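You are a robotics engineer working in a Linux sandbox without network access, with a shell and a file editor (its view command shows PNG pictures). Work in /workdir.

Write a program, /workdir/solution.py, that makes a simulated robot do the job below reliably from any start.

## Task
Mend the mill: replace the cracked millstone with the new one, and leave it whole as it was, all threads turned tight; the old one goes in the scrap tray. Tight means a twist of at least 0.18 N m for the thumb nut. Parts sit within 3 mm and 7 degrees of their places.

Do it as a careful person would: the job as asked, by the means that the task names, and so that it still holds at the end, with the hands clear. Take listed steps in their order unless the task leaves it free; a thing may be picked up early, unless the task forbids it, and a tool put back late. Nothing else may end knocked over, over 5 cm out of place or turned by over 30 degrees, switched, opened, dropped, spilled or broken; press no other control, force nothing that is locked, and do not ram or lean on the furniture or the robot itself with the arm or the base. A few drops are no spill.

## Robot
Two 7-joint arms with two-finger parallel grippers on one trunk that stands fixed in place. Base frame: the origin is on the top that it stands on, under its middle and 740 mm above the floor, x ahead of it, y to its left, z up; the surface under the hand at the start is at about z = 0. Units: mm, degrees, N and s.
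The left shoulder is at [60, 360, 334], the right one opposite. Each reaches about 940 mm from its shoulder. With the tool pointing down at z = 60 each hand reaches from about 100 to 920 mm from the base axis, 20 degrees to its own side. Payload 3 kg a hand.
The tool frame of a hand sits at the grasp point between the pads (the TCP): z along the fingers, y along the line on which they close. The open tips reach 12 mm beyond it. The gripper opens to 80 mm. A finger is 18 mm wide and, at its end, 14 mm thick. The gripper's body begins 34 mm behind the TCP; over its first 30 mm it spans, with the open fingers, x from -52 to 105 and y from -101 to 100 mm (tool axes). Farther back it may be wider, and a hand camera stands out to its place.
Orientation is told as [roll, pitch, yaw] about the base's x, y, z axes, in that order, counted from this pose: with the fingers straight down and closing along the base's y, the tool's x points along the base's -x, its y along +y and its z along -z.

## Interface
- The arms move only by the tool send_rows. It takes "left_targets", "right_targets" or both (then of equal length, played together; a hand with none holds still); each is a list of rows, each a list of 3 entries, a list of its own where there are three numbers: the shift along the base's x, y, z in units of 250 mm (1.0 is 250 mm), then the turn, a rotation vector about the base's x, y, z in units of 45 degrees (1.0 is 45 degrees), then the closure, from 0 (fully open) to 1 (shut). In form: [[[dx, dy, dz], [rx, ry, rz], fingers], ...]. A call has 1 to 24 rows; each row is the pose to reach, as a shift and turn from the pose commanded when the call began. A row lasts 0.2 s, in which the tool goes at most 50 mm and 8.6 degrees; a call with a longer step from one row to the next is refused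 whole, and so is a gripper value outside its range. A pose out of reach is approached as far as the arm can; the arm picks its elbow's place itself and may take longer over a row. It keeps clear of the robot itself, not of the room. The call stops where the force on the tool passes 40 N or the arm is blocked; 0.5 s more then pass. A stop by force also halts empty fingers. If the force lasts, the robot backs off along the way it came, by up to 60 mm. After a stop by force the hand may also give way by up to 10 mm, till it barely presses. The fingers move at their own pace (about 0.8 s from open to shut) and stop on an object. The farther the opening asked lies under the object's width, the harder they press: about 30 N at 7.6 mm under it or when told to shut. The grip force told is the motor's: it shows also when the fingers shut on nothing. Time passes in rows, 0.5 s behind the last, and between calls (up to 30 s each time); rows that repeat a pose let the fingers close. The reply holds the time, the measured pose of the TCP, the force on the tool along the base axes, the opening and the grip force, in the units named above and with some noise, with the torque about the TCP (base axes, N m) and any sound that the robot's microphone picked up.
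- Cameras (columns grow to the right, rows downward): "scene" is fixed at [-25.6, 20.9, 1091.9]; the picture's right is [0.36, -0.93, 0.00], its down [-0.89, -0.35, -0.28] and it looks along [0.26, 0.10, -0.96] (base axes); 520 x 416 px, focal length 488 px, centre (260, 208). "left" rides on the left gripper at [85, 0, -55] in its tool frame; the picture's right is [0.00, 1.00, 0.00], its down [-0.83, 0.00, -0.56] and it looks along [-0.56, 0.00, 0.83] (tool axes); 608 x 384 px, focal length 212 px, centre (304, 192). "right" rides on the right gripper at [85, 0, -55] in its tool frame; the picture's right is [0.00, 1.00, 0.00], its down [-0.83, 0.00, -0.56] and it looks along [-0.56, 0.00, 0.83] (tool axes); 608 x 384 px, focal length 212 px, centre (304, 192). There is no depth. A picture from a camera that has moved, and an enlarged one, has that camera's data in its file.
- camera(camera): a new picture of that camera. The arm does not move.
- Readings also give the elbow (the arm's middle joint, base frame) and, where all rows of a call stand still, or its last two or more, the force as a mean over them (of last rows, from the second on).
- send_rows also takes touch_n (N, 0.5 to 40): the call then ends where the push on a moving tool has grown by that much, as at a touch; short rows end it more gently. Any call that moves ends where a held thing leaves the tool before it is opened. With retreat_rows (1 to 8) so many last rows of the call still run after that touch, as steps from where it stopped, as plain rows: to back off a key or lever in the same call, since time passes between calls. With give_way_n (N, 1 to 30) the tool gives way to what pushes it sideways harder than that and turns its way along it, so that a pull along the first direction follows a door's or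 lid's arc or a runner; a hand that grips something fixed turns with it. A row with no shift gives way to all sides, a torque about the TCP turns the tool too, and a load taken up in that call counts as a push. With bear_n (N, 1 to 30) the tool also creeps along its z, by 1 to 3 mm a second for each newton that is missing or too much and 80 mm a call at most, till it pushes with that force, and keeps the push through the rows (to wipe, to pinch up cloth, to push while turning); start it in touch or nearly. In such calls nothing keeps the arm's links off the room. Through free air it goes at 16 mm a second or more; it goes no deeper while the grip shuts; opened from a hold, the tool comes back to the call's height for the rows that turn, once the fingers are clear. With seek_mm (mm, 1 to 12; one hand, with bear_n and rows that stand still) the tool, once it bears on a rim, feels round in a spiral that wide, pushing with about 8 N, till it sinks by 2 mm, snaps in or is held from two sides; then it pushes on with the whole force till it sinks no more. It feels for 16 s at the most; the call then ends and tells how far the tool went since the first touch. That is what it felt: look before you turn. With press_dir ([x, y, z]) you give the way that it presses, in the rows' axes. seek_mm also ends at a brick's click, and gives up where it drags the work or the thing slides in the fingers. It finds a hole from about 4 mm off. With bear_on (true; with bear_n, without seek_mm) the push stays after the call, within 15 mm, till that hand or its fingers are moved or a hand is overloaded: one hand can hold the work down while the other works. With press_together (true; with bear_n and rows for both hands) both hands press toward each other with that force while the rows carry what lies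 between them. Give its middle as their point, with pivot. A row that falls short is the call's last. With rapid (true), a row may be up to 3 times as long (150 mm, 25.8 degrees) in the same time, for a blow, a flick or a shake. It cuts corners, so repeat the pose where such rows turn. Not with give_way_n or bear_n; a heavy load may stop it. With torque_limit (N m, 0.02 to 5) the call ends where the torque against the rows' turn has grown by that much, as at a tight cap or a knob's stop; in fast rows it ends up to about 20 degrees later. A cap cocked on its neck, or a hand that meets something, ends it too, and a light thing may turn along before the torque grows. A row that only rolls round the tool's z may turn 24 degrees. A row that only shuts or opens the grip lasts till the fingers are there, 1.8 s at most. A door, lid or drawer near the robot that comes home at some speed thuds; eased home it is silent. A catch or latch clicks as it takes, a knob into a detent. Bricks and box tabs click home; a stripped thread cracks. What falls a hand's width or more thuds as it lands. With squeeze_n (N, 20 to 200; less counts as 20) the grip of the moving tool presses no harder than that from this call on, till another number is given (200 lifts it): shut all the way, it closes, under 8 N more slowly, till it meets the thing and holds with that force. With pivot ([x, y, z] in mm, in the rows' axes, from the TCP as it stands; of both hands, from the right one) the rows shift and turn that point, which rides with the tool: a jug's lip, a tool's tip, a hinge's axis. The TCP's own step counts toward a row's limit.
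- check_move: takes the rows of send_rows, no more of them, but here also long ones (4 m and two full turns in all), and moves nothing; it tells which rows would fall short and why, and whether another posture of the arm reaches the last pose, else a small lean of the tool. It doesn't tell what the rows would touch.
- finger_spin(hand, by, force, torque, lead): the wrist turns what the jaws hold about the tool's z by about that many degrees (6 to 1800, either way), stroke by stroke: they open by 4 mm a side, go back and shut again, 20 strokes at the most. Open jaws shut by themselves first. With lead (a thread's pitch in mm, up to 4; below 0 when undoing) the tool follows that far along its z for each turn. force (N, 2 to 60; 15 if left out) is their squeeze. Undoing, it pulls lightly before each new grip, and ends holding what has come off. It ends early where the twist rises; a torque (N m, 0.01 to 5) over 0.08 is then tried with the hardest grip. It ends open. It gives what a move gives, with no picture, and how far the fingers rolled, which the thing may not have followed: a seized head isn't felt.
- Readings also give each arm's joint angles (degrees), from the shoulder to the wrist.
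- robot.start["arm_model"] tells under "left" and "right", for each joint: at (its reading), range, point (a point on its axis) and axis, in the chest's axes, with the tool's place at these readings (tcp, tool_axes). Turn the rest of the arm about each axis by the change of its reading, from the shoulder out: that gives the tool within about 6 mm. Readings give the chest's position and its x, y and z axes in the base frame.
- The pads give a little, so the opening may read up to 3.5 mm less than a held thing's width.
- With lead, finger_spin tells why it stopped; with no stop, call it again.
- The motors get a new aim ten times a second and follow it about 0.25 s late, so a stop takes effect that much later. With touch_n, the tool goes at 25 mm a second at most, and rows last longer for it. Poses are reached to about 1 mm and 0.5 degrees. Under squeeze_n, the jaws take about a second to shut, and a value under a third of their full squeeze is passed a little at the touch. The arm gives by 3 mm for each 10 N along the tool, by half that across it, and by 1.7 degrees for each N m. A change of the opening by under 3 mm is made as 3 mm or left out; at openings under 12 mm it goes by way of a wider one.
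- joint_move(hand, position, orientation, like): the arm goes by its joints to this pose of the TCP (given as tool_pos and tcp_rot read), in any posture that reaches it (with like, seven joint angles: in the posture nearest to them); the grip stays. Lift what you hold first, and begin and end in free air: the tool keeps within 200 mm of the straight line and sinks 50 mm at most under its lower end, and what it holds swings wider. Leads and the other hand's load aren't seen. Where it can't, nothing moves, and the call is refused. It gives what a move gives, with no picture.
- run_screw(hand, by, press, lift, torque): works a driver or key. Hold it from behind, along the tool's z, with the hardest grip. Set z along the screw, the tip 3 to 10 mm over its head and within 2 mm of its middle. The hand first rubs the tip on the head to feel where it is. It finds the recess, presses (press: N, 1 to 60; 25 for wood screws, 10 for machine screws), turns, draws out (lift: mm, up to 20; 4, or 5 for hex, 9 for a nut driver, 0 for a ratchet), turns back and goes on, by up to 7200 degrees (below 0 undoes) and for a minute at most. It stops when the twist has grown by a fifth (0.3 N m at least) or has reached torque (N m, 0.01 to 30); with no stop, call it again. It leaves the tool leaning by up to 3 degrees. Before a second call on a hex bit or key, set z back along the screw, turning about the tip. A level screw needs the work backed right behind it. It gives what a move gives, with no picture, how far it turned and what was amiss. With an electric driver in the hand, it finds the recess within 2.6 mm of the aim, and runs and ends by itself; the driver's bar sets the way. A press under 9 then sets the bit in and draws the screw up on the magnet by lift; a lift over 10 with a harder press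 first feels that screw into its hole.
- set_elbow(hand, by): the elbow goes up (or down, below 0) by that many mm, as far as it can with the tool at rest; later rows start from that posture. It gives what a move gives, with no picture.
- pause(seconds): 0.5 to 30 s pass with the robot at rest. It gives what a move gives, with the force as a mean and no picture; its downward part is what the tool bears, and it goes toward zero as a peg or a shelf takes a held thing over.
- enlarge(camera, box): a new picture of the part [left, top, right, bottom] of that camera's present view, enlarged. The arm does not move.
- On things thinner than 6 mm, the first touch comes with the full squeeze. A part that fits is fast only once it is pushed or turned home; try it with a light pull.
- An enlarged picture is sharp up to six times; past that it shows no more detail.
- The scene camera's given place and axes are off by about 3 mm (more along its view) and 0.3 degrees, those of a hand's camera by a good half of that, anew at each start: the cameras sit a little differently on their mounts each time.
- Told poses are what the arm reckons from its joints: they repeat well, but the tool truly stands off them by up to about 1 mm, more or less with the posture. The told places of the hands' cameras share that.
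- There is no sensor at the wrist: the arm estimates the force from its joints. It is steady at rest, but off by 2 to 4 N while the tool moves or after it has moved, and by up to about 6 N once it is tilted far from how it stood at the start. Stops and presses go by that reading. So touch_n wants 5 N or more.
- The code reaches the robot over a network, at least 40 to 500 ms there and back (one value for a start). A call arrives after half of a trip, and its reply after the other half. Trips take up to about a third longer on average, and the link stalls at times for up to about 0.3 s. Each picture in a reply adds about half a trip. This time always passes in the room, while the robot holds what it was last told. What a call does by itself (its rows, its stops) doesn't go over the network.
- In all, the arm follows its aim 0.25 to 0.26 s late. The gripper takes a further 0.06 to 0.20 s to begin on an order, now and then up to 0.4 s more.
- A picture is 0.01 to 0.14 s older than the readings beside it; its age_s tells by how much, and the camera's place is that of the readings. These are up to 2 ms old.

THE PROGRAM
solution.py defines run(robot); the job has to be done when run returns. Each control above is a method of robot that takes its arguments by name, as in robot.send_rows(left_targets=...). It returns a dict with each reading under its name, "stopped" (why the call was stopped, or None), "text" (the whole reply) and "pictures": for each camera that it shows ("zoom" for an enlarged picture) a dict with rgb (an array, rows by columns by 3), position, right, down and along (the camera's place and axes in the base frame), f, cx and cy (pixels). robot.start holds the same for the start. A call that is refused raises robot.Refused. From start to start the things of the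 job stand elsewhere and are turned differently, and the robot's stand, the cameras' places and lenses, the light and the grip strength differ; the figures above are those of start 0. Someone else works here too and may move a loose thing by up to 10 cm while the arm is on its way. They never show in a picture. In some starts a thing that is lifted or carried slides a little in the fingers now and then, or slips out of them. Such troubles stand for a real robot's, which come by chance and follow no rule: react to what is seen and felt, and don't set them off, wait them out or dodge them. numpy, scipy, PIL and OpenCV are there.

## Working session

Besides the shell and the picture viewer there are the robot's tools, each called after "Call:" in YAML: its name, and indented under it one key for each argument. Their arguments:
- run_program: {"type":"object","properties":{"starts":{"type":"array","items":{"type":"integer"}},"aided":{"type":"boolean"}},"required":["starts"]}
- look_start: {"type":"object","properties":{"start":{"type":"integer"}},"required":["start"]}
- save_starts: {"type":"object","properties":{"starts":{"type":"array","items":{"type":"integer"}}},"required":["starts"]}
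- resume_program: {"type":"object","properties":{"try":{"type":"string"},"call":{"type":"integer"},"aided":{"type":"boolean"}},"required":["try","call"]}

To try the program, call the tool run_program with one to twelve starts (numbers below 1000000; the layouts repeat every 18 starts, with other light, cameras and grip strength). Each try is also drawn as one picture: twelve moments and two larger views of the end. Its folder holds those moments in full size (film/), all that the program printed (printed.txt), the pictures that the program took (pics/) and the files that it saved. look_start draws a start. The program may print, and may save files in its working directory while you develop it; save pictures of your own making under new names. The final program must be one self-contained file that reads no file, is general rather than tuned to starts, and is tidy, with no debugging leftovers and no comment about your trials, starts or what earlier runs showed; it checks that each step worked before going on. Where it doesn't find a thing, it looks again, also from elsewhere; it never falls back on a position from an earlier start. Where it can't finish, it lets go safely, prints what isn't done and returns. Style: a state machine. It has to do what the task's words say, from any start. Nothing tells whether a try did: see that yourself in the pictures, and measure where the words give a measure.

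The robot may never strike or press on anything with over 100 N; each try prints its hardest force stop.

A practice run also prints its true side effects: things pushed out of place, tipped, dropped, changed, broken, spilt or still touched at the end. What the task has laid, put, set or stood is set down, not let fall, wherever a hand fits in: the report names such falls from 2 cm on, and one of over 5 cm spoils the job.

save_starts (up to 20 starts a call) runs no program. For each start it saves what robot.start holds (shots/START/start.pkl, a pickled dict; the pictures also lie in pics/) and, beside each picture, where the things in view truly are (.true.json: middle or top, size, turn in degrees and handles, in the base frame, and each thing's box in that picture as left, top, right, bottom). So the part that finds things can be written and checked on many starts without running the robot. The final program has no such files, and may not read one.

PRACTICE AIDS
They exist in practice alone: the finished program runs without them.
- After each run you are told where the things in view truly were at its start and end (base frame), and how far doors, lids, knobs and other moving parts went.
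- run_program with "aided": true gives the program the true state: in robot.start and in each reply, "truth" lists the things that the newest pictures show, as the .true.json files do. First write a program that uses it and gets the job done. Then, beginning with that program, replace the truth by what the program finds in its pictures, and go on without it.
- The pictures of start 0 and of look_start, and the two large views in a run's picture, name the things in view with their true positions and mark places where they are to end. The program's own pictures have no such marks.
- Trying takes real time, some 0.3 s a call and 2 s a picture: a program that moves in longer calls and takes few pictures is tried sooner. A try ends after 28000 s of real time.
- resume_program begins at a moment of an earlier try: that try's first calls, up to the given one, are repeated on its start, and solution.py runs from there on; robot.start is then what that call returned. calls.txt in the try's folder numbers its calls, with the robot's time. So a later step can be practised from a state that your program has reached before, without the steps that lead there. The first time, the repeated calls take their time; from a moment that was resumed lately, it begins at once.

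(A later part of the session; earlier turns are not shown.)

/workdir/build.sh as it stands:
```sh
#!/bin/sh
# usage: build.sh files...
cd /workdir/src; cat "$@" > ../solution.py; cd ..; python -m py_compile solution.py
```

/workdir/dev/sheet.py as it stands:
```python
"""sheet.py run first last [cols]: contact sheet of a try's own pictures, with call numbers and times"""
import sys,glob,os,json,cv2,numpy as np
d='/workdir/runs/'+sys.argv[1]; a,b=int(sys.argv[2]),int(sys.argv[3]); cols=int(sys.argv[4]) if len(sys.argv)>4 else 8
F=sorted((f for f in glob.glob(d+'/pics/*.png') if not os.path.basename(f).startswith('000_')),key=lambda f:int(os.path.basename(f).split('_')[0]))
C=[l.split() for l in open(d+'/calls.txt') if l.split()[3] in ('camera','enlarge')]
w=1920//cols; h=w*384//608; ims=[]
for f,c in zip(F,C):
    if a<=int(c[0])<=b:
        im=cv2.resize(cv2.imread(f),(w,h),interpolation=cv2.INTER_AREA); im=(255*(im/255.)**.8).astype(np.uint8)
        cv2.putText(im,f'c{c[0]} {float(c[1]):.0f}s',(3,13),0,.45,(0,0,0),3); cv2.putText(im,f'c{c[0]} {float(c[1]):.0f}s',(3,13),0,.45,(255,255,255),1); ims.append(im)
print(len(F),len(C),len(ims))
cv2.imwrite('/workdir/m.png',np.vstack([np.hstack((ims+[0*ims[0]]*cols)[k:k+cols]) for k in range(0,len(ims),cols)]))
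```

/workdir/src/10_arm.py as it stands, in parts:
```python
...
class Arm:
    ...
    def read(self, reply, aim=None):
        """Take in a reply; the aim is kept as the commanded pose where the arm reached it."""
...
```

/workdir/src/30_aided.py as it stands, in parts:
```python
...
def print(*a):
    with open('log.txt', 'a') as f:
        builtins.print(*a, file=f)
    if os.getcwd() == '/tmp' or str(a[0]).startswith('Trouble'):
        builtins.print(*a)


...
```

```bash
cd /workdir; head -70 runs/060_start185/log.txt | grep -v sweep | cut -c1-170; grep -v "check\|sweep\|identify\|in_fingers\|travel\|stop send\|text\|elbow\|hunt\|comes off\|strokes\|calibrate\|table" runs/060_start185/log.txt | cut -c1-110 | awk '{printf "%s | ", substr($0,2,6) substr($0,20)} END {print ""}'
```

```text
[ 167.6 c  1 p  1] SEARCH crank fitting
[ 171.0 c  3 p  1]    elbow gap 669 [ 105.1 -323.   654.9] [  9.2  -4.7  21.  134.9 -10.1  81.4 -17.3]
[ 171.0 c  3 p  1]    travel of 121 () cost -1 [ 399.2 -205.1  250.    51.5   34.     0. ] NoneType 0.2s
[ 171.0 c  5 p  3]    identify crank 0.53 [ 393.3 -231.4   20.1  118.2  165.   185.1] ERR [ 3.1 -3.5 31.1] yaw -169.7 truetilt 164 6.2s
[ 171.0 c  5 p  3]    hunt crank 0.53 [ 393.3 -231.4   20.1  118.2  165.   185.1] ERR [ 3.1 -3.5 31.1] yaw -169.7 truetilt 164 33.5s
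[ 171.0 c  5 p  3] APPROACH crank fitting
[ 171.0 c  5 p  3]    travel of 0 (7,) None 0.0s
[ 171.0 c  5 p  3]    travel of 86 (7,) None 0.1s
[ 171.0 c  5 p  3]    travel of 1506 (7,) None 2.0s
[ 171.0 c  5 p  3]    travel of 0 (2,) None 0.0s
[ 171.0 c  5 p  3]    travel of 86 (2,) None 0.1s
[ 216.3 c  7 p  3]    elbow gap 614 [ 160.9 -301.   639.1] [ 14.    6.8  23.8 154.3 -39.5  34.3 -31.2]
[ 216.3 c  7 p  3]    travel of 1506 (2,) cost 127 [ 358.6 -151.    18.8  105.    20.     0. ] Pinch 2.1s
[ 216.3 c  8 p  4]    check crank 0.52 [ 393.1 -231.2   21.3  117.1  163.1  183.6] ERR [ 2.9 -3.3 32.3] yaw -172.3 truetilt 164 0.4s
[ 218.8 c  9 p  4]    elbow gap 574 [ 200.  -292.   621.1] [ 15.3  14.4  20.7 152.1 -49.6  31.8 -23.1]
[ 220.9 c 10 p  4]    elbow gap 548 [ 226.  -283.   605.1] [ 16.9  19.8  17.9 149.8 -55.9  30.4 -17.7]
[ 220.9 c 11 p  5]    check crank 0.52 [ 392.8 -231.6   20.6  114.2  162.6  180.9] ERR [ 2.6 -3.7 31.6] yaw -177.9 truetilt 164 0.4s
[ 220.9 c 11 p  5] LIFT crank 
[ 225.0 c 13 p  5] SET_ASIDE crank 
[ 229.2 c 15 p  5]    elbow gap 488 [ 286.7 -288.1  557.1] [ 12.   32.6  16.2 110.9 -26.   56.  -23.1]
[ 229.2 c 15 p  5]    travel of 600 () cost 117 [ 574.4 -129.8   19.2   68.1   20.     0. ] Pinch 0.9s
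[ 230.3 c 16 p  5]    elbow gap 467 [ 307.  -281.1  532.9] [ 13.2  38.2  14.6 109.6 -28.3  52.  -21.1]
[ 232.1 c 17 p  5]    stop send_rows stopped in row 6 (right hand): the force on the tool changed by as much as was asked; the commanded pose now l [ 574.  -129.3   22.7]
[ 234.7 c 20 p  6]    check crank 0.61 [ 553.9 -215.6   18.6   81.1  161.1  185.4] ERR [ 1.  -3.9 31.6] yaw -168.5 truetilt 162 0.3s
[ 234.7 c 20 p  6] APPROACH runner stone 
[ 237.9 c 22 p  6]    travel of 4 (7,) cost 1 [360.3   0.3 134.   89.9   0.    0. ] Grip 0.1s
[ 237.9 c 23 p  7]    check runner stone 0.67 [360.2   0.1  81.  -90.1   0.   -1.3] ERR [0.2 0.1 0.5] yaw -0.4 truetilt 0 0.3s
[ 242.1 c 25 p  7] LIFT runner stone fitting
[ 245.7 c 28 p  8]    in_fingers runner stone 0.58 [  0.   0.  54. 180.   0.  14.] -> [  -1.     0.4   54.7 -179.9    0.4   14. ] ERR [ 0.4  0.8 -0.6] yaw 0.8 truetilt 0 
[ 245.7 c 28 p  8] SET_ASIDE runner stone fitting
[ 250.9 c 30 p  8]    travel of 600 () cost 65 [164.5  40.9  54.7  80.2   0.4   0. ] Grip 0.9s
[ 254.1 c 32 p  8]    stop send_rows stopped in row 6 (right hand): the force on the tool changed by as much as was asked; the commanded pose now l [164.9  40.3  54. ] 13
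[ 256.1 c 35 p  9]    check runner stone 0.70 [165.3  40.5   0.  260.3   0.   -0.2] ERR [ 0.3  0.5 -0.5] yaw 0.1 truetilt 0 0.3s
[ 256.1 c 35 p  9] APPROACH cracked millstone fitting
[ 259.4 c 37 p  9]    travel of 36 (7,) cost 48 [360.8   3.1  80.5  80.   45.    0. ] Grip 0.1s
[ 259.4 c 38 p 10]    check cracked millstone 0.73 [360.5   0.8  63.9 -90.   -0.   -0.4] ERR [ 0.5  0.8 -0.1] yaw -0.4 truetilt 0 0.2s
[ 263.4 c 40 p 10] LIFT cracked millstone fitting
[ 268.2 c 43 p 11]    in_fingers cracked millstone 0.62 [   2.8   -0.    16.5 -169.7   45.    58. ] -> [   2.5    0.5   17.3 -169.8   43.9   58. ] ERR [ 0.5  1.  -1.5] ya
[ 268.2 c 43 p 11] SCRAP cracked millstone fitting
[ 272.8 c 45 p 11]    travel of 960 () cost 44 [ 373.  -238.    28.9   47.9   28.9    0. ] Grip 1.2s
[ 272.8 c 46 p 12]    check scrap tray 0.67 [ 377.  -236.7    0.   108.2    0.     0. ] ERR [1.  0.3 0. ] yaw 0.2 truetilt 0 0.2s
[ 272.8 c 47 p 13]    check scrap tray 0.66 [ 377.  -236.6    0.   108.2    0.     0. ] ERR [1.  0.4 0. ] yaw 0.2 truetilt 0 0.2s
[ 278.2 c 50 p 13]    stop send_rows stopped in row 7 (right hand): the force on the tool changed by as much as was asked; the commanded pose now l [ 375.4 -237.8   27.6]
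[ 281.0 c 53 p 14]    check cracked millstone 0.61 [ 375.9 -237.4    4.  -122.1    0.    -0.3] ERR [-0.1  0.6  0. ] yaw -0.5 truetilt 0 0.2s
[ 281.0 c 53 p 14] APPROACH new millstone fitting
[ 286.0 c 55 p 14]    travel of 72 (7,) cost 41 [292.9 219.8  16.5  40.   45.    0. ] Grip 0.1s
[ 286.0 c 56 p 15]    check new millstone 0.57 [291.8 219.4  -0.   10.3   0.   -1. ] ERR [ 0.8  0.4 -0. ] yaw 0.3 truetilt 0 0.2s
[ 289.7 c 59 p 16]    check new millstone 0.51 [291.6 219.5  -0.    9.3   0.    0.8] ERR [ 0.6  0.5 -0. ] yaw 1.1 truetilt 0 0.2s
[ 289.7 c 59 p 16] LIFT new millstone fitting
[ 293.9 c 62 p 17]    in_fingers new millstone 0.45 [  2.8  -0.   16.5 -30.7  45.   58. ] -> [  2.5  -0.2  18.8 -30.3  44.9  58. ] ERR [ 0.8  0.6 -1. ] yaw 0.8 truetilt 0
[ 293.9 c 62 p 17] FIT new millstone fitting
[ 297.8 c 64 p 17]    travel of 4 () cost 26 [362.5   1.6  82.8  30.6  44.9   0. ] Grip 0.1s
[ 297.8 c 65 p 18]    in_fingers new millstone 0.43 [  2.5   0.   18.8 -30.3  44.9  58. ] -> [  2.6  -0.5  18.7 -30.7  44.3  58. ] ERR [ 0.4  0.6 -0.9] yaw -0.0 truetilt 
[ 305.8 c 68 p 18]    stop send_rows stopped in row 12 (right hand): the force on the tool changed by as much as was asked; the commanded pose now  [363.1   2.   86. ] 56
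[ 305.8 c 69 p 19]    in_fingers new millstone 0.44 [  2.6   0.   18.7 -30.7  44.3  58. ] -> [  3.3  -0.1  21.9 -32.   44.6  58. ] ERR [ 0.4  0.5 -0.9] yaw 1.0 truetilt 2
[ 309.6 c 72 p 20]    check new millstone 0.61 [360.7   0.5  64.2   0.3   0.   -1.5] ERR [0.7 0.5 0.2] yaw 0.8 truetilt 0 0.2s
[ 309.6 c 72 p 20] APPROACH runner stone 
[ 313.6 c 74 p 20]    travel of 8 (7,) cost 14 [165.3  40.5  54.   80.1   0.    0. ] Grip 0.1s
[ 313.6 c 75 p 21]    check runner stone 0.70 [165.1  40.5  -0.  260.1   0.   -1.3] ERR [ 0.1  0.5 -0.5] yaw -1.3 truetilt 0 0.3s
[ 317.1 c 78 p 22]    check runner stone 0.60 [165.3  40.2  -0.  258.7   0.   -1.1] ERR [ 0.3  0.2 -0.5] yaw -2.4 truetilt 0 0.3s
[ 317.1 c 78 p 22] LIFT runner stone fitting
[ 321.1 c 81 p 23]    in_fingers runner stone 0.57 [  0.  -0.  54. 180.   0.  14.] -> [  -0.8    0.2   54.4 -179.7    0.5   14. ] ERR [-0.2  0.9 -0.7] yaw 0.9 truetilt 0 
[ 321.1 c 81 p 23] FIT runner stone fitting
[ 325.5 c 83 p 23]    travel of 4 () cost 1 [360.3  -0.5 134.4  89.9   0.5   0. ] Grip 0.1s
[ 325.5 c 84 p 24]    in_fingers runner stone 0.55 [ -0.8   0.   54.4 180.    0.5  14. ] -> [ -0.7   0.5  55.  179.4   0.1  14. ] ERR [ 0.4  0.6 -0.3] yaw -0.8 truetilt 1
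[ 332.5 c 86 p 24]    stop send_rows stopped in row 23 (right hand): the force on the tool changed by as much as was asked; the commanded pose now  [359.4  -0.7 134.2] 13
 167.6SEARCH crank fitting |  171.0APPROACH crank fitting |  220.9LIFT crank  |  225.0SET_ASIDE crank  |  234.7APPROACH runner stone  |  242.1LIFT runner stone fitting |  245.7SET_ASIDE runner stone fitting |  256.1APPROACH cracked millstone fitting |  263.4LIFT cracked millstone fitting |  268.2SCRAP cracked millstone fitting |  281.0APPROACH new millstone fitting |  289.7LIFT new millstone fitting |  293.9FIT new millstone fitting |  309.6APPROACH runner stone  |  317.1LIFT runner stone fitting |  321.1FIT runner stone fitting |  335.3APPROACH crank fitting |  341.7APPROACH crank  |  374.7LIFT crank  |  378.7SET_ASIDE crank  |  389.0APPROACH crank  |  421.4LIFT crank  |  426.3SET_ASIDE crank  |  440.4APPROACH crank  |  456.5LIFT crank  |  460.9SET_ASIDE crank  |  473.5APPROACH crank  |  492.0LIFT crank fitting |  496.6FIT crank fitting |  514.0APPROACH thumb nut fitting |  525.3LIFT thumb nut fitting |  529.2TROUBLE the thumb nut slipped out of the fingers |  529.2RECOVER thumb nut fitting |  531.4SEARCH thumb nut  |  534.6APPROACH thumb nut  |  553.2LIFT thumb nut  |  557.7SET_ASIDE thumb nut  |  566.4APPROACH thumb nut  |  587.6LIFT thumb nut  |  591.6SET_ASIDE thumb nut  |  606.8APPROACH thumb nut  |  614.2LIFT thumb nut fitting |  618.2FIT thumb nut fitting |  625.6SCREW_ON thumb nut fitting |  718.4   stop finger_spin the twist at the wrist rose to the torque asked for [359.7  -0.2 150.5] |  730.4   stop finger_spin the twist at the wrist rose to the torque asked for [359.7  -0.1 150.4] |  732.6INSPECT thumb nut fitting |  737.9FINISH thumb nut fitting |  737.9END done True | 
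```

```bash
cd /workdir; ./build.sh 00_head.py 10_arm.py 20_room.py 25_sight.py 40_job.py; cp solution.py old/solution_061.py; cp -r src old/src_061; wc solution.py; awk 'length>125' solution.py; python -m pyflakes solution.py 2>&1 | head; grep -n "print\|open(\|truth\|pickle\|import " solution.py; grep -n "#" solution.py | cut -c1-170; python - <<'E'
import ast,re
s=open('/workdir/solution.py').read(); t=ast.parse(s)
names=[n.name for n in ast.walk(t) if isinstance(n,(ast.FunctionDef,ast.ClassDef))]+[x.id for n in t.body if isinstance(n,ast.Assign) for tt in n.targets for x in ast.walk(tt) if isinstance(x,ast.Name)]
print([n for n in names if len(re.findall(r'\b'+n+r'\b',s))<2])
E
diff old/solution_053.py solution.py
```

```text
 1858 11491 96808 solution.py
python3.13: No module named pyflakes
10:import copy
11:import functools
12:import itertools
13:from collections import defaultdict, namedtuple
15:import cv2
16:import numpy as np
17:from scipy import ndimage, optimize
18:from scipy.spatial.transform import Rotation
1854:            print(f"Not done: {'; '.join(left) or 'the last check'}.  Last trouble: {self.trouble}.")
25:# ---------------------------------------------------------------- Geometry
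233:# ---------------------------------------------------------------- The things of the job
243:PITCH = 1.25            # of the spindle's thread
244:THREAD = 7.4            # how far the nut travels on it
245:TWIST = 0.3             # N m that the nut is tightened with
246:LOWEST = 15.5           # height of the TCP that keeps the fingertips off the table
247:FOREARM = 62            # its radius
248:STONE_TILT = 45         # lean of the hand that lets the spindle pass between palm and camera
270:# seat: height of the underside on the mill; period: turn after which the part fits again;
271:# holds: where the middle of the pads may take it; fallen, leaning: (tilt, spin) in which it can lie so.
330:# ---------------------------------------------------------------- The arm
332:# forearm: points on its axis; housing: the middle of the one that stands out beside the wrist.
495:# ---------------------------------------------------------------- What stands where
497:# poses: from a pose in free air to the pose of the work; spheres: the hand and its load.
511:        self.handled = set()    # the parts that may have fallen over
668:# ---------------------------------------------------------------- Sight
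670:# What a camera can see of a thing, in the thing's own frame: points on its edges with the
671:# way that these run, and points on its faces with their colours.
1170:# ---------------------------------------------------------------- The job
1194:        self.part = self.grip = None        # the part at hand, and the grip that is planned on it
1195:        self.fitting = False                # whether that grip serves on the spindle
1196:        self.way_out = []                   # poses that lead from the work back into free air
1197:        self.spins = {}                     # the grips that the parts came off with
1198:        self.lost = {}                      # things to search for, with their last known poses
1199:        self.planned = []                   # the hand's poses for the step under way, if there is one
1200:        self.failed = defaultdict(list)     # for each part, those of the steps that went wrong
1201:        self.trouble = None                 # what went wrong last
1202:        self.awkward = []                   # places from which a part could not be taken for fitting
1203:        self.tries = self.nudges = 0        # approaches since the last good one; stones moved without a grip
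1211:            except Exception as trouble:    # whatever the cause, the hand must not be left at the work
1217:    # Moving about
1274:    # Finding things
1384:    # Choosing the next step
1419:    # Taking hold
1608:    # Setting down
1723:    # The thread
1809:    # Ending
[]
237c237
< TRAY, LEAFLET, TABLE = 'scrap tray', 'leaflet', 'table'
---
> TRAY, LEAFLET, TABLE, ROBOT = 'scrap tray', 'leaflet', 'table', 'robot'
246a247
> FOREARM = 62            # its radius
330a332,335
> # forearm: points on its axis; housing: the middle of the one that stands out beside the wrist.
> Posture = namedtuple('Posture', 'spare joints elbow forearm housing')
> 
> 
443c448
<         """For each pose: how many degrees the joints have to spare, their angles and their points."""
---
>         """For each pose: the degrees that the joints have to spare, their angles, and where the links lie."""
460c465,466
<         return spare, joints, points
---
>         elbow, wrist = points[:, 3], points[:, 5]
>         return Posture(spare, joints, elbow, np.linspace(wrist, (wrist + elbow) / 2, 3), wrist + 75 * axes[:, 5])
545,547c551,553
<     def scrapped(self, bounds=(50, 35, 17)):
<         """Whether the old stone's middle lies within bounds from the middle of the tray's underside."""
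<         if OLD not in self.poses or TRAY not in self.poses:
---
>     def in_tray(self, name, bounds=(66, 51, 45)):
>         """Whether a part's middle lies within bounds from the middle of the tray's underside: in it, or on its rim."""
>         if name not in self.poses or TRAY not in self.poses:
549c555,566
<         return np.all(np.abs(local(SHAPES[OLD].centre(self.poses[OLD]), self.poses[TRAY])) < bounds)
---
>         return np.all(np.abs(local(SHAPES[name].centre(self.poses[name]), self.poses[TRAY])) < bounds)
> 
>     def piled(self):
>         """The loose parts that lie on another one, or against a lower one."""
>         loose = [(name, pose) for name, pose in self.poses.items()
>                  if name in PARTS and not self.threaded(pose) and not self.in_tray(name)]
>         return [name for (name, pose), (other, below) in itertools.permutations(loose, 2)
>                 if SHAPES[name].centre(pose)[2] > SHAPES[other].centre(below)[2]
>                 and SHAPES[other].distance(local(place(SHAPES[name].bulk, pose), below)).min() < 3]
> 
>     def scrapped(self):
>         return self.in_tray(OLD, (50, 35, 17))
561c578
<         for shape, pose in things + self.fixtures:
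---
>         for shape, pose in things + self.fixtures * (ROBOT not in skip):
595,597c612,615
<     def elbow_room(self, joints, points):
<         """The mm that the elbow has to spare from the wall; it may swing out, the more so with the wrist folded."""
<         return self.before_wall(points[:, 3]) - 180 - 3 * np.clip(20 - joints[:, 5], 0, 25)
---
>     def link_room(self, posture):
>         """The mm that housing and elbow have to spare; the elbow may swing out, the more so with the wrist folded."""
>         to_wall = self.before_wall(posture.elbow) - 180 - 3 * np.clip(20 - posture.joints[:, 5], 0, 25)
>         return np.array([self.distance(posture.housing, [ROBOT]) - FOREARM, to_wall / 2])
600,604c618,621
<         """For each pose, the least of what the joints, the forearm and the elbow have to spare."""
<         spare, joints, points = arm.postures(poses)
<         forearm = points[:, None, 5] + np.linspace(0, 0.5, 3)[:, None] * (points[:, None, 3] - points[:, None, 5])
<         free = np.minimum(self.distance(forearm, skip), self.inside(forearm) + 10).min(1) - 62
<         return np.min([spare, free, self.elbow_room(joints, points) / 2], 0)
---
>         """For each pose, the least of what the joints and the links have to spare."""
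>         posture = arm.postures(poses)
>         free = np.minimum(self.distance(posture.forearm, skip), self.inside(posture.forearm) + 10) - FOREARM
>         return np.min([posture.spare, *free, *self.link_room(posture)], 0)
645,646c662,663
<                     elbow_room = self.elbow_room(*arm.postures(np.vstack([start, poses[::3]]))[1:])
<                     if elbow_room.min() >= min(0, elbow_room[0] - 10):
---
>                     spare = self.link_room(arm.postures(np.vstack([start, poses[::3]])))
>                     if np.all(spare >= np.minimum(0, spare[:, :1] - 5)):
1146,1147c1163,1164
< def agree(name, one, other):
<     """Whether two poses put a thing in the same place."""
---
> def agree(name, one, other, turn=6):
>     """Whether two poses put a thing in the same place, and its square within a turn."""
1149c1166
<     turned = name in SQUARED and upright(one) and abs(wrap(heading(one) - heading(other), 90)) > 6
---
>     turned = name in SQUARED and upright(one) and abs(wrap(heading(one) - heading(other), 90)) > turn
1168c1185
<     MOST_STEPS, MOST_TROUBLES, MOST_NUDGES = 250, 15, 8
---
>     MOST_STEPS, MOST_TROUBLES, MOST_NUDGES, MOST_FAILURES = 250, 15, 8, 4
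1207c1224,1225
<         options = [option._replace(cost=option.cost + 50 * count) for option, count in zip(options, failures) if count < 4]
---
>         options = [option._replace(cost=option.cost + 50 * count) for option, count in zip(options, failures)
>                    if count < self.MOST_FAILURES]
1375,1376c1393,1395
<         if room.strays():
<             self.part = room.strays()[0]
---
>         fallen = room.strays() + room.piled() + [name for name in ORDER if room.in_tray(name)]
>         if fallen:
>             self.part = fallen[0]
1381c1400
<             if room.scrapped((66, 51, 45)) and self.nudges < self.MOST_NUDGES:
---
>             if room.in_tray(OLD) and self.nudges < self.MOST_NUDGES:
1499c1518
<             if found.score < Eye.PLAUSIBLE or found.score > Eye.SURE and not agree(name, found.pose, room.poses[name]):
---
>             if found.score < Eye.PLAUSIBLE or found.score > Eye.SURE and not agree(name, found.pose, room.poses[name], 45):
1550c1569,1573
<         hover, press, end = self.travel(options, [name]).poses
---
>         option = self.try_travel(options, [name])
>         if option is None:
>             self.nudges = self.MOST_NUDGES
>             return self.approach
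>         hover, press, end = option.poses
1635c1658,1660
<             hands = at(spots[:, None], LOWEST + 3, spots[:, 3:4] + (0, 180), (50, -25) if lean > 0 else (-25, 50))
---
>             hold = PARTS[name].holds[-1]
>             points = place([(hold.x, 0, hold.z)], shifted(spots, lean=90 * np.sign(lean)))
>             hands = at(points, LOWEST + 3, spots[:, 3:4] + (0, 180), (50, -25) if lean > 0 else (-25, 50))
1806c1831
<             self.failed[self.part] += self.planned
---
>             self.failed[self.part] += self.planned * (self.MOST_FAILURES if 'blocked' in arm.stopped else 1)
```

Call:
run_program:
  starts: [1000,1001,1002,1003,1004,1005,1006,1007,1008,1009,1010,1011]

```text
start 1000: the program ran to its end; ended at 486 s after 238 calls; force stops 0; side effects: none; picture: runs/061_start1000/film.png
truly, at the start (base frame, mm): new millstone middle [453.0, 109.0, 8.0], turned 54.0 degrees; runner stone middle [325.0, 99.0, 107.0], turned -135.0 degrees; mill crank middle [298.0, 71.0, 142.0], turned -135.0 degrees; thumb nut middle [325.0, 99.0, 145.0], turned -135.0 degrees; cracked millstone middle [325.0, 99.0, 72.0], turned -135.0 degrees; scrap tray top [164.0, -135.0, 4.0], turned -173.0 degrees; poppy seed mill middle [317.0, 108.0, 75.0], turned -135.0 degrees; leaflet middle [726.0, 86.0, 133.0], turned -139.0 degrees
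truly, at the end (base frame, mm): new millstone middle [325.0, 98.0, 72.0], turned 46.0 degrees; runner stone middle [325.0, 99.0, 106.0], turned -134.0 degrees; mill crank middle [298.0, 71.0, 142.0], turned -134.0 degrees; thumb nut middle [325.0, 99.0, 145.0], turned -128.0 degrees; cracked millstone middle [166.0, -141.0, 12.0], turned -67.0 degrees; scrap tray top [164.0, -135.0, 4.0], turned -173.0 degrees; scrap tray middle [164.0, -135.0, 15.0], turned -173.0 degrees

start 1001: the program ran to its end; ended at 546 s after 282 calls; force stops 0; side effects: none; picture: runs/061_start1001/film.png
truly, at the start (base frame, mm): new millstone middle [184.0, 103.0, 8.0], turned -18.0 degrees; runner stone middle [219.0, -7.0, 107.0], turned -135.0 degrees; mill crank middle [192.0, -35.0, 142.0], turned -135.0 degrees; thumb nut middle [219.0, -7.0, 145.0], turned -135.0 degrees; cracked millstone middle [219.0, -7.0, 72.0], turned -135.0 degrees; leaflet middle [605.0, 151.0, 133.0], turned -136.0 degrees
truly, at the end (base frame, mm): new millstone middle [219.0, -7.0, 72.0], turned -46.0 degrees; runner stone middle [219.0, -7.0, 106.0], turned -135.0 degrees; mill crank middle [192.0, -35.0, 142.0], turned -135.0 degrees; thumb nut middle [219.0, -7.0, 145.0], turned -14.0 degrees; cracked millstone middle [127.0, -188.0, 12.0], turned 166.0 degrees; scrap tray top [119.0, -209.0, 4.0], turned -108.0 degrees; scrap tray middle [119.0, -209.0, 15.0], turned -108.0 degrees; poppy seed mill middle [210.0, 1.0, 75.0], turned -135.0 degrees

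start 1002: the program ran to its end; ended at 443 s after 232 calls; force stops 0; side effects: none; picture: runs/061_start1002/film.png
truly, at the start (base frame, mm): new millstone middle [206.0, 210.0, 8.0], turned -46.0 degrees; runner stone middle [310.0, 50.0, 107.0], turned -90.0 degrees; mill crank middle [310.0, 11.0, 142.0], turned -90.0 degrees; thumb nut middle [310.0, 50.0, 145.0], turned -90.0 degrees; cracked millstone middle [310.0, 50.0, 72.0], turned -90.0 degrees; scrap tray top [361.0, -247.0, 4.0], turned -99.0 degrees; leaflet middle [560.0, 278.0, 133.0], turned -102.0 degrees
truly, at the end (base frame, mm): new millstone middle [310.0, 50.0, 72.0], turned -91.0 degrees; runner stone middle [310.0, 50.0, 106.0], turned -90.0 degrees; mill crank middle [310.0, 11.0, 142.0], turned -91.0 degrees; thumb nut middle [310.0, 50.0, 145.0], turned -72.0 degrees; cracked millstone middle [360.0, -248.0, 12.0], turned -159.0 degrees; scrap tray top [361.0, -247.0, 4.0], turned -99.0 degrees; scrap tray middle [361.0, -247.0, 15.0], turned -99.0 degrees

start 1003: the program ran to its end; ended at 406 s after 241 calls; force stops 0; side effects: none; picture: runs/061_start1003/film.png
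truly, at the start (base frame, mm): new millstone middle [279.0, 191.0, 8.0], turned -56.0 degrees; runner stone middle [255.0, 28.0, 107.0], turned -135.0 degrees; mill crank middle [227.0, 1.0, 142.0], turned -135.0 degrees; thumb nut middle [255.0, 28.0, 145.0], turned -135.0 degrees; cracked millstone middle [255.0, 28.0, 72.0], turned -135.0 degrees; scrap tray top [101.0, -99.0, 4.0], turned -107.0 degrees; leaflet middle [596.0, 25.0, 133.0], turned -149.0 degrees
truly, at the end (base frame, mm): new millstone middle [254.0, 28.0, 72.0], turned -47.0 degrees; runner stone middle [255.0, 28.0, 106.0], turned -135.0 degrees; mill crank middle [227.0, 1.0, 142.0], turned -136.0 degrees; thumb nut middle [254.0, 28.0, 145.0], turned -116.0 degrees; cracked millstone middle [97.0, -99.0, 12.0], turned 68.0 degrees; scrap tray top [101.0, -99.0, 4.0], turned -107.0 degrees; scrap tray middle [101.0, -99.0, 15.0], turned -107.0 degrees; poppy seed mill middle [246.0, 37.0, 75.0], turned -135.0 degrees

start 1004: the program ran to its end; ended at 425 s after 235 calls; force stops 0; side effects: none; picture: runs/061_start1004/film.png
truly, at the start (base frame, mm): new millstone middle [303.0, 411.0, 8.0], turned -108.0 degrees; runner stone middle [260.0, 150.0, 107.0], turned -90.0 degrees; mill crank middle [260.0, 111.0, 142.0], turned -90.0 degrees; thumb nut middle [260.0, 150.0, 145.0], turned -90.0 degrees; cracked millstone middle [260.0, 150.0, 72.0], turned -90.0 degrees; scrap tray top [258.0, -25.0, 4.0], turned -109.0 degrees; leaflet middle [501.0, 503.0, 133.0], turned -90.0 degrees
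truly, at the end (base frame, mm): new millstone middle [260.0, 150.0, 72.0], turned -91.0 degrees; runner stone middle [260.0, 150.0, 106.0], turned -91.0 degrees; mill crank middle [260.0, 111.0, 142.0], turned -91.0 degrees; thumb nut middle [260.0, 150.0, 145.0], turned -67.0 degrees; cracked millstone middle [264.0, -25.0, 12.0], turned -120.0 degrees; scrap tray top [258.0, -25.0, 4.0], turned -109.0 degrees; scrap tray middle [258.0, -25.0, 15.0], turned -109.0 degrees; poppy seed mill middle [248.0, 150.0, 75.0], turned -90.0 degrees

start 1005: the program ran to its end; ended at 476 s after 251 calls; force stops 0; side effects: none; picture: runs/061_start1005/film.png
truly, at the start (base frame, mm): new millstone middle [218.0, 188.0, 8.0], turned -91.0 degrees; runner stone middle [310.0, 150.0, 107.0], turned -90.0 degrees; mill crank middle [310.0, 111.0, 142.0], turned -90.0 degrees; thumb nut middle [310.0, 150.0, 145.0], turned -90.0 degrees; cracked millstone middle [310.0, 150.0, 72.0], turned -90.0 degrees; leaflet middle [440.0, 484.0, 133.0], turned -105.0 degrees; poppy seed mill middle [298.0, 150.0, 75.0], turned -90.0 degrees
truly, at the end (base frame, mm): new millstone middle [310.0, 150.0, 72.0], turned 0.0 degrees; runner stone middle [310.0, 150.0, 106.0], turned -90.0 degrees; mill crank middle [310.0, 111.0, 142.0], turned -90.0 degrees; thumb nut middle [310.0, 150.0, 145.0], turned -115.0 degrees; cracked millstone middle [197.0, -99.0, 12.0], turned -68.0 degrees; scrap tray top [194.0, -96.0, 4.0], turned -127.0 degrees; scrap tray middle [194.0, -96.0, 15.0], turned -127.0 degrees

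start 1006: the program ran to its end; ended at 456 s after 234 calls; force stops 0; side effects: none; picture: runs/061_start1006/film.png
truly, at the start (base frame, mm): new millstone middle [347.0, 50.0, 8.0], turned -95.0 degrees; runner stone middle [310.0, 150.0, 107.0], turned -90.0 degrees; mill crank middle [310.0, 111.0, 142.0], turned -90.0 degrees; thumb nut middle [310.0, 150.0, 145.0], turned -90.0 degrees; cracked millstone middle [310.0, 150.0, 72.0], turned -90.0 degrees; scrap tray top [201.0, -86.0, 4.0], turned -92.0 degrees; leaflet middle [545.0, 448.0, 133.0], turned -94.0 degrees; poppy seed mill middle [298.0, 150.0, 75.0], turned -90.0 degrees
truly, at the end (base frame, mm): new millstone middle [310.0, 150.0, 72.0], turned -92.0 degrees; runner stone middle [310.0, 150.0, 106.0], turned -90.0 degrees; mill crank middle [310.0, 112.0, 142.0], turned -91.0 degrees; thumb nut middle [310.0, 150.0, 145.0], turned -126.0 degrees; cracked millstone middle [197.0, -88.0, 12.0], turned 177.0 degrees; scrap tray top [201.0, -86.0, 4.0], turned -92.0 degrees; scrap tray middle [201.0, -86.0, 15.0], turned -92.0 degrees

start 1007: the program ran to its end; ended at 638 s after 295 calls; force stops 0; side effects: none; picture: runs/061_start1007/film.png
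truly, at the start (base frame, mm): new millstone middle [259.0, 240.0, 8.0], turned 120.0 degrees; runner stone middle [360.0, 100.0, 107.0], turned -90.0 degrees; mill crank middle [360.0, 61.0, 142.0], turned -90.0 degrees; thumb nut middle [360.0, 100.0, 145.0], turned -90.0 degrees; cracked millstone middle [360.0, 100.0, 72.0], turned -90.0 degrees; leaflet middle [509.0, 436.0, 133.0], turned -82.0 degrees
truly, at the end (base frame, mm): new millstone middle [360.0, 100.0, 72.0], turned 89.0 degrees; runner stone middle [360.0, 100.0, 107.0], turned -90.0 degrees; mill crank middle [360.0, 60.0, 140.0], turned -90.0 degrees; thumb nut middle [377.0, 11.0, 15.0], turned 79.0 degrees; cracked millstone middle [260.0, -133.0, 12.0], turned -164.0 degrees; scrap tray top [259.0, -133.0, 4.0], turned -104.0 degrees; poppy seed mill middle [348.0, 100.0, 75.0], turned -90.0 degrees; scrap tray middle [259.0, -133.0, 15.0], turned -104.0 degrees
Not done: the thumb nut is not on the mill; the nut is not tight.  Last trouble: the fingers cannot get at the thumb nut.

start 1008: the program ran to its end; ended at 459 s after 244 calls; force stops 0; side effects: none; picture: runs/061_start1008/film.png
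truly, at the start (base frame, mm): new millstone middle [283.0, 387.0, 8.0], turned 24.0 degrees; runner stone middle [360.0, 100.0, 107.0], turned -90.0 degrees; mill crank middle [360.0, 61.0, 142.0], turned -90.0 degrees; thumb nut middle [360.0, 100.0, 145.0], turned -90.0 degrees; cracked millstone middle [360.0, 100.0, 72.0], turned -90.0 degrees; scrap tray top [243.0, -90.0, 4.0], turned -70.0 degrees; leaflet middle [600.0, 467.0, 133.0], turned -86.0 degrees; poppy seed mill middle [348.0, 100.0, 75.0], turned -90.0 degrees
truly, at the end (base frame, mm): new millstone middle [360.0, 100.0, 72.0], turned -2.0 degrees; runner stone middle [360.0, 100.0, 106.0], turned -90.0 degrees; mill crank middle [359.0, 61.0, 142.0], turned -91.0 degrees; thumb nut middle [360.0, 100.0, 145.0], turned -138.0 degrees; cracked millstone middle [242.0, -92.0, 12.0], turned -55.0 degrees; scrap tray top [243.0, -90.0, 4.0], turned -70.0 degrees; scrap tray middle [243.0, -90.0, 15.0], turned -70.0 degrees; poppy seed mill middle [348.0, 100.0, 75.0], turned -90.0 degrees

start 1009: the program ran to its end; ended at 485 s after 239 calls; force stops 0; side effects: none; picture: runs/061_start1009/film.png
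truly, at the start (base frame, mm): new millstone middle [275.0, 295.0, 8.0], turned -44.0 degrees; runner stone middle [260.0, 150.0, 107.0], turned -90.0 degrees; mill crank middle [260.0, 111.0, 142.0], turned -90.0 degrees; thumb nut middle [260.0, 150.0, 145.0], turned -90.0 degrees; cracked millstone middle [260.0, 150.0, 72.0], turned -90.0 degrees; scrap tray top [259.0, -119.0, 4.0], turned -90.0 degrees; leaflet middle [547.0, 327.0, 133.0], turned -91.0 degrees; poppy seed mill middle [248.0, 150.0, 75.0], turned -90.0 degrees
truly, at the end (base frame, mm): new millstone middle [260.0, 150.0, 72.0], turned -2.0 degrees; runner stone middle [260.0, 150.0, 106.0], turned -90.0 degrees; mill crank middle [260.0, 112.0, 142.0], turned -91.0 degrees; thumb nut middle [260.0, 150.0, 145.0], turned -136.0 degrees; cracked millstone middle [256.0, -121.0, 12.0], turned -131.0 degrees; scrap tray top [259.0, -119.0, 4.0], turned -90.0 degrees; scrap tray middle [259.0, -119.0, 15.0], turned -90.0 degrees

start 1010: the program ran to its end; ended at 454 s after 255 calls; force stops 0; side effects: none; picture: runs/061_start1010/film.png
truly, at the start (base frame, mm): new millstone middle [349.0, 362.0, 8.0], turned -109.0 degrees; runner stone middle [310.0, 150.0, 107.0], turned -90.0 degrees; mill crank middle [310.0, 111.0, 142.0], turned -90.0 degrees; thumb nut middle [310.0, 150.0, 145.0], turned -90.0 degrees; cracked millstone middle [310.0, 150.0, 72.0], turned -90.0 degrees; scrap tray top [156.0, -96.0, 4.0], turned -104.0 degrees; leaflet middle [575.0, 378.0, 133.0], turned -79.0 degrees; poppy seed mill middle [298.0, 150.0, 75.0], turned -90.0 degrees
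truly, at the end (base frame, mm): new millstone middle [310.0, 150.0, 72.0], turned -90.0 degrees; runner stone middle [310.0, 150.0, 106.0], turned -90.0 degrees; mill crank middle [311.0, 111.0, 142.0], turned -90.0 degrees; thumb nut middle [310.0, 150.0, 145.0], turned -125.0 degrees; cracked millstone middle [153.0, -96.0, 12.0], turned 166.0 degrees; scrap tray top [156.0, -96.0, 4.0], turned -104.0 degrees; scrap tray middle [156.0, -96.0, 15.0], turned -104.0 degrees

start 1011: the program ran to its end; ended at 476 s after 267 calls; force stops 0; side effects: none; picture: runs/061_start1011/film.png
truly, at the start (base frame, mm): new millstone middle [436.0, 79.0, 8.0], turned -119.0 degrees; runner stone middle [325.0, 99.0, 107.0], turned -135.0 degrees; mill crank middle [298.0, 71.0, 142.0], turned -135.0 degrees; thumb nut middle [325.0, 99.0, 145.0], turned -135.0 degrees; cracked millstone middle [325.0, 99.0, 72.0], turned -135.0 degrees; scrap tray top [251.0, -70.0, 4.0], turned -147.0 degrees; leaflet middle [672.0, 251.0, 133.0], turned -122.0 degrees; poppy seed mill middle [317.0, 108.0, 75.0], turned -135.0 degrees
truly, at the end (base frame, mm): new millstone middle [325.0, 99.0, 72.0], turned -44.0 degrees; runner stone middle [325.0, 99.0, 106.0], turned -135.0 degrees; mill crank middle [297.0, 72.0, 142.0], turned -136.0 degrees; thumb nut middle [325.0, 99.0, 145.0], turned -127.0 degrees; cracked millstone middle [251.0, -74.0, 12.0], turned -100.0 degrees; scrap tray top [251.0, -70.0, 4.0], turned -147.0 degrees; scrap tray middle [251.0, -70.0, 15.0], turned -147.0 degrees; poppy seed mill middle [316.0, 107.0, 75.0], turned -135.0 degrees
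```

```bash
cd /workdir; ls runs/061_start1007/pics | grep png | tail -45 | tr '\n' ' '; sed -n 170,296p runs/061_start1007/calls.txt | awk '{printf "%s %s %s | ", $1,$2,$4}'; python dev/sheet.py 061_start1007 175 295 8
```

```text
157_zoom.png 165_zoom.png 168_zoom.png 172_zoom.png 176_zoom.png 180_zoom.png 185_zoom.png 188_zoom.png 191_zoom.png 195_zoom.png 200_zoom.png 203_zoom.png 209_zoom.png 212_zoom.png 215_zoom.png 218_zoom.png 222_zoom.png 228_zoom.png 236_right.png 237_zoom.png 238_zoom.png 245_right.png 246_zoom.png 253_right.png 254_zoom.png 261_right.png 262_zoom.png 268_right.png 269_zoom.png 276_right.png 277_zoom.png 285_right.png 286_zoom.png 293_right.png 294_zoom.png 301_right.png 302_zoom.png 308_right.png 309_zoom.png 316_right.png 317_zoom.png 325_right.png 326_zoom.png 332_right.png 333_zoom.png 170 298.4 send_rows | 171 298.6 enlarge | 172 300.0 send_rows | 173 305.3 send_rows | 174 306.7 send_rows | 175 308.4 send_rows | 176 308.6 enlarge | 177 309.4 check_move | 178 311.7 send_rows | 179 311.9 enlarge | 180 313.2 send_rows | 181 315.3 send_rows | 182 315.5 enlarge | 183 317.8 send_rows | 184 319.9 send_rows | 185 320.1 enlarge | 186 320.7 check_move | 187 323.2 send_rows | 188 323.4 enlarge | 189 324.8 send_rows | 190 328.1 send_rows | 191 329.6 send_rows | 192 331.1 send_rows | 193 332.1 send_rows | 194 332.4 enlarge | 195 337.1 send_rows | 196 337.3 check_move | 197 338.6 send_rows | 198 339.0 check_move | 199 341.6 send_rows | 200 342.5 send_rows | 201 342.7 camera | 202 348.9 enlarge | 203 352.3 enlarge | 204 360.4 send_rows | 205 360.6 check_move | 206 361.9 send_rows | 207 362.5 check_move | 208 364.4 send_rows | 209 364.6 camera | 210 374.4 enlarge | 211 392.0 send_rows | 212 392.2 check_move | 213 393.5 send_rows | 214 393.9 check_move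 | 215 395.8 send_rows | 216 396.0 camera | 217 402.3 enlarge | 218 410.9 send_rows | 219 411.1 check_move | 220 412.4 send_rows | 221 412.8 check_move | 222 414.7 send_rows | 223 414.9 camera | 224 420.6 enlarge | 225 428.4 send_rows | 226 428.7 check_move | 227 430.0 send_rows | 228 430.4 check_move | 229 432.3 send_rows | 230 432.5 camera | 231 438.6 enlarge | 232 445.8 send_rows | 233 446.1 check_move | 234 447.4 send_rows | 235 447.8 check_move | 236 452.7 send_rows | 237 452.9 camera | 238 460.4 enlarge | 239 479.1 send_rows | 240 479.3 check_move | 241 480.6 send_rows | 242 481.0 check_move | 243 482.9 send_rows | 244 483.9 send_rows | 245 484.1 camera | 246 490.3 enlarge | 247 507.4 send_rows | 248 507.7 check_move | 249 509.0 send_rows | 250 509.4 check_move | 251 511.3 send_rows | 252 511.5 camera | 253 517.6 enlarge | 254 535.6 send_rows | 255 535.8 check_move | 256 537.1 send_rows | 257 537.6 check_move | 258 538.9 send_rows | 259 539.0 camera | 260 548.3 enlarge | 261 555.6 send_rows | 262 555.8 check_move | 263 557.1 send_rows | 264 557.5 check_move | 265 559.4 send_rows | 266 559.6 camera | 267 571.0 enlarge | 268 578.0 send_rows | 269 578.3 check_move | 270 579.6 send_rows | 271 580.0 check_move | 272 582.0 send_rows | 273 582.1 camera | 274 589.0 enlarge | 275 596.7 send_rows | 276 596.9 check_move | 277 598.2 send_rows | 278 598.6 check_move | 279 600.5 send_rows | 280 601.4 send_rows | 281 601.6 camera | 282 608.7 enlarge | 283 615.8 send_rows | 284 616.0 check_move | 285 617.3 send_rows | 286 617.8 check_move | 287 619.6 send_rows | 288 619.8 camera | 289 627.2 enlarge | 290 634.3 send_rows | 291 634.5 check_move | 292 635.9 send_rows | 293 636.7 send_rows | 294 636.9 check_move | 295 637.8 send_rows | 68 68 33
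```

View /workdir/runs/061_start1007/film.png

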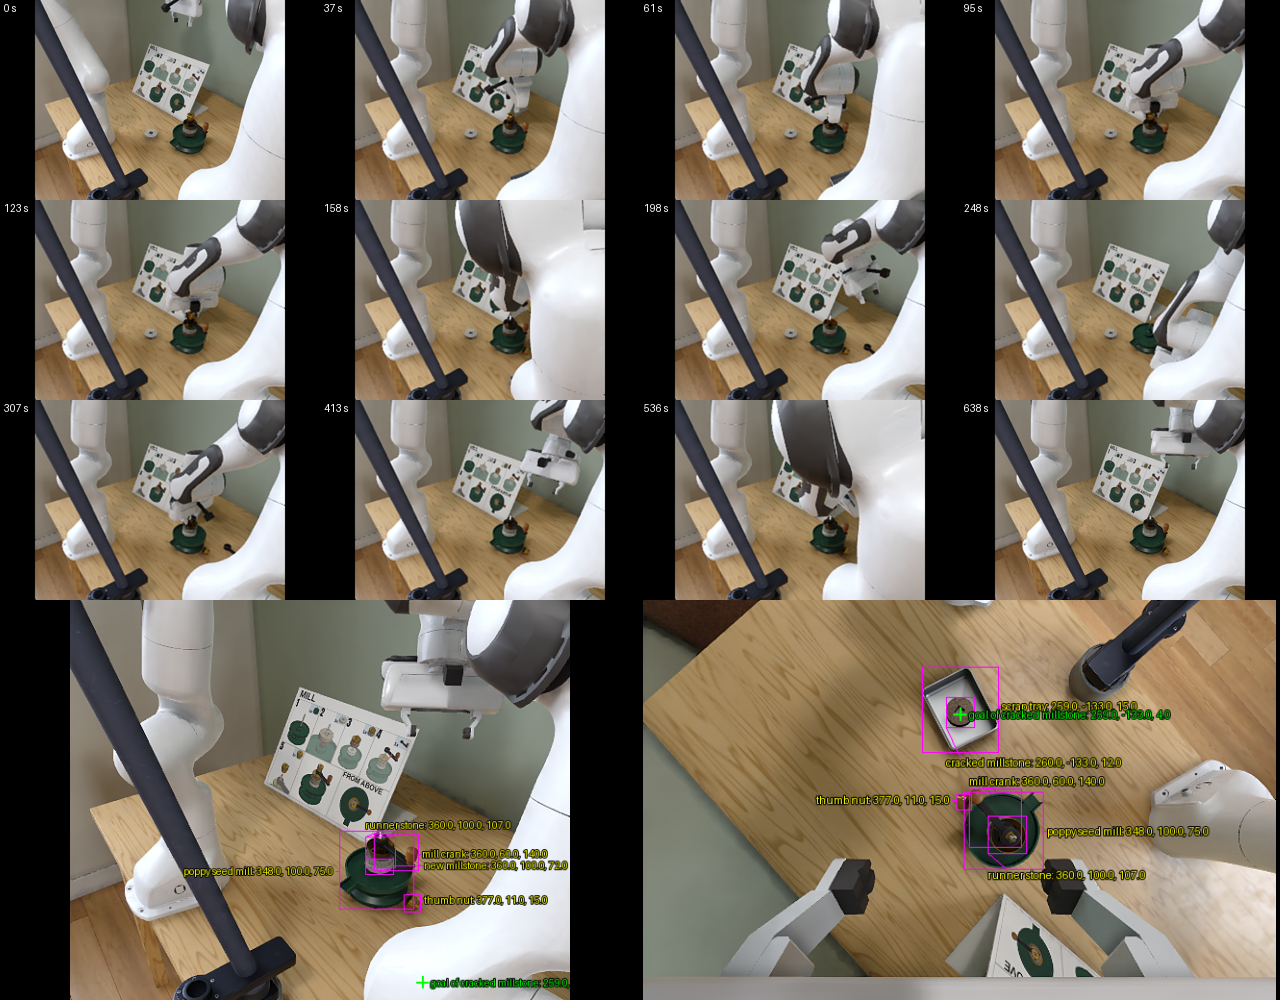

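```bash
cd /workdir; python dev/sheet.py 061_start1007 55 212 8; sed -n 55,170p runs/061_start1007/calls.txt | awk '{printf "%s %s %s | ", $1,$2,$4}'
```

```text
68 68 35
55 113.6 send_rows | 56 115.1 send_rows | 57 118.6 send_rows | 58 119.9 send_rows | 59 123.2 send_rows | 60 124.2 send_rows | 61 127.8 send_rows | 62 128.9 send_rows | 63 132.2 send_rows | 64 133.5 send_rows | 65 134.4 send_rows | 66 135.5 send_rows | 67 139.0 send_rows | 68 140.1 send_rows | 69 143.4 send_rows | 70 144.7 send_rows | 71 145.6 send_rows | 72 147.1 send_rows | 73 147.3 enlarge | 74 148.8 check_move | 75 151.5 send_rows | 76 153.0 send_rows | 77 153.2 check_move | 78 154.5 send_rows | 79 154.9 check_move | 80 157.6 send_rows | 81 157.8 camera | 82 163.5 enlarge | 83 167.4 check_move | 84 170.9 send_rows | 85 171.1 enlarge | 86 172.4 send_rows | 87 174.5 send_rows | 88 175.8 send_rows | 89 177.7 send_rows | 90 178.6 send_rows | 91 178.8 enlarge | 92 180.1 check_move | 93 182.6 send_rows | 94 183.5 send_rows | 95 184.6 send_rows | 96 186.0 send_rows | 97 186.3 check_move | 98 187.6 send_rows | 99 187.9 check_move | 100 191.1 send_rows | 101 191.3 camera | 102 198.1 enlarge | 103 203.1 check_move | 104 205.6 send_rows | 105 205.8 enlarge | 106 207.3 send_rows | 107 209.4 send_rows | 108 210.7 send_rows | 109 212.9 send_rows | 110 213.1 enlarge | 111 214.8 check_move | 112 217.9 send_rows | 113 219.0 send_rows | 114 221.1 send_rows | 115 222.5 send_rows | 116 223.6 send_rows | 117 223.8 enlarge | 118 224.6 check_move | 119 226.9 send_rows | 120 227.1 enlarge | 121 228.7 send_rows | 122 230.8 send_rows | 123 232.6 send_rows | 124 235.6 send_rows | 125 235.8 enlarge | 126 237.5 check_move | 127 240.6 send_rows | 128 241.6 send_rows | 129 241.8 enlarge | 130 243.4 send_rows | 131 244.7 send_rows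 | 132 246.8 send_rows | 133 248.3 send_rows | 134 249.6 send_rows | 135 250.5 send_rows | 136 250.7 enlarge | 137 251.5 check_move | 138 254.9 send_rows | 139 255.0 enlarge | 140 256.2 send_rows | 141 257.1 send_rows | 142 259.3 send_rows | 143 259.5 enlarge | 144 261.6 send_rows | 145 263.7 send_rows | 146 263.9 enlarge | 147 264.5 check_move | 148 267.2 send_rows | 149 268.1 send_rows | 150 268.3 enlarge | 151 269.7 send_rows | 152 273.2 send_rows | 153 276.3 send_rows | 154 276.4 enlarge | 155 278.2 send_rows | 156 280.1 send_rows | 157 280.3 enlarge | 158 280.9 check_move | 159 284.8 send_rows | 160 285.0 enlarge | 161 286.3 send_rows | 162 287.2 send_rows | 163 289.3 send_rows | 164 289.5 enlarge | 165 291.2 send_rows | 166 293.3 send_rows | 167 294.2 send_rows | 168 294.4 enlarge | 169 295.1 check_move | 170 298.4 send_rows | 
```

```bash
cd /workdir && cmp solution.py old/solution_061.py && wc -l solution.py && ls
```

```text
1858 solution.py
__pycache__
build.sh
dev
m.png
m0.png
m1.png
old
pics
runs
shots
solution.py
src
start0
tab.py
```

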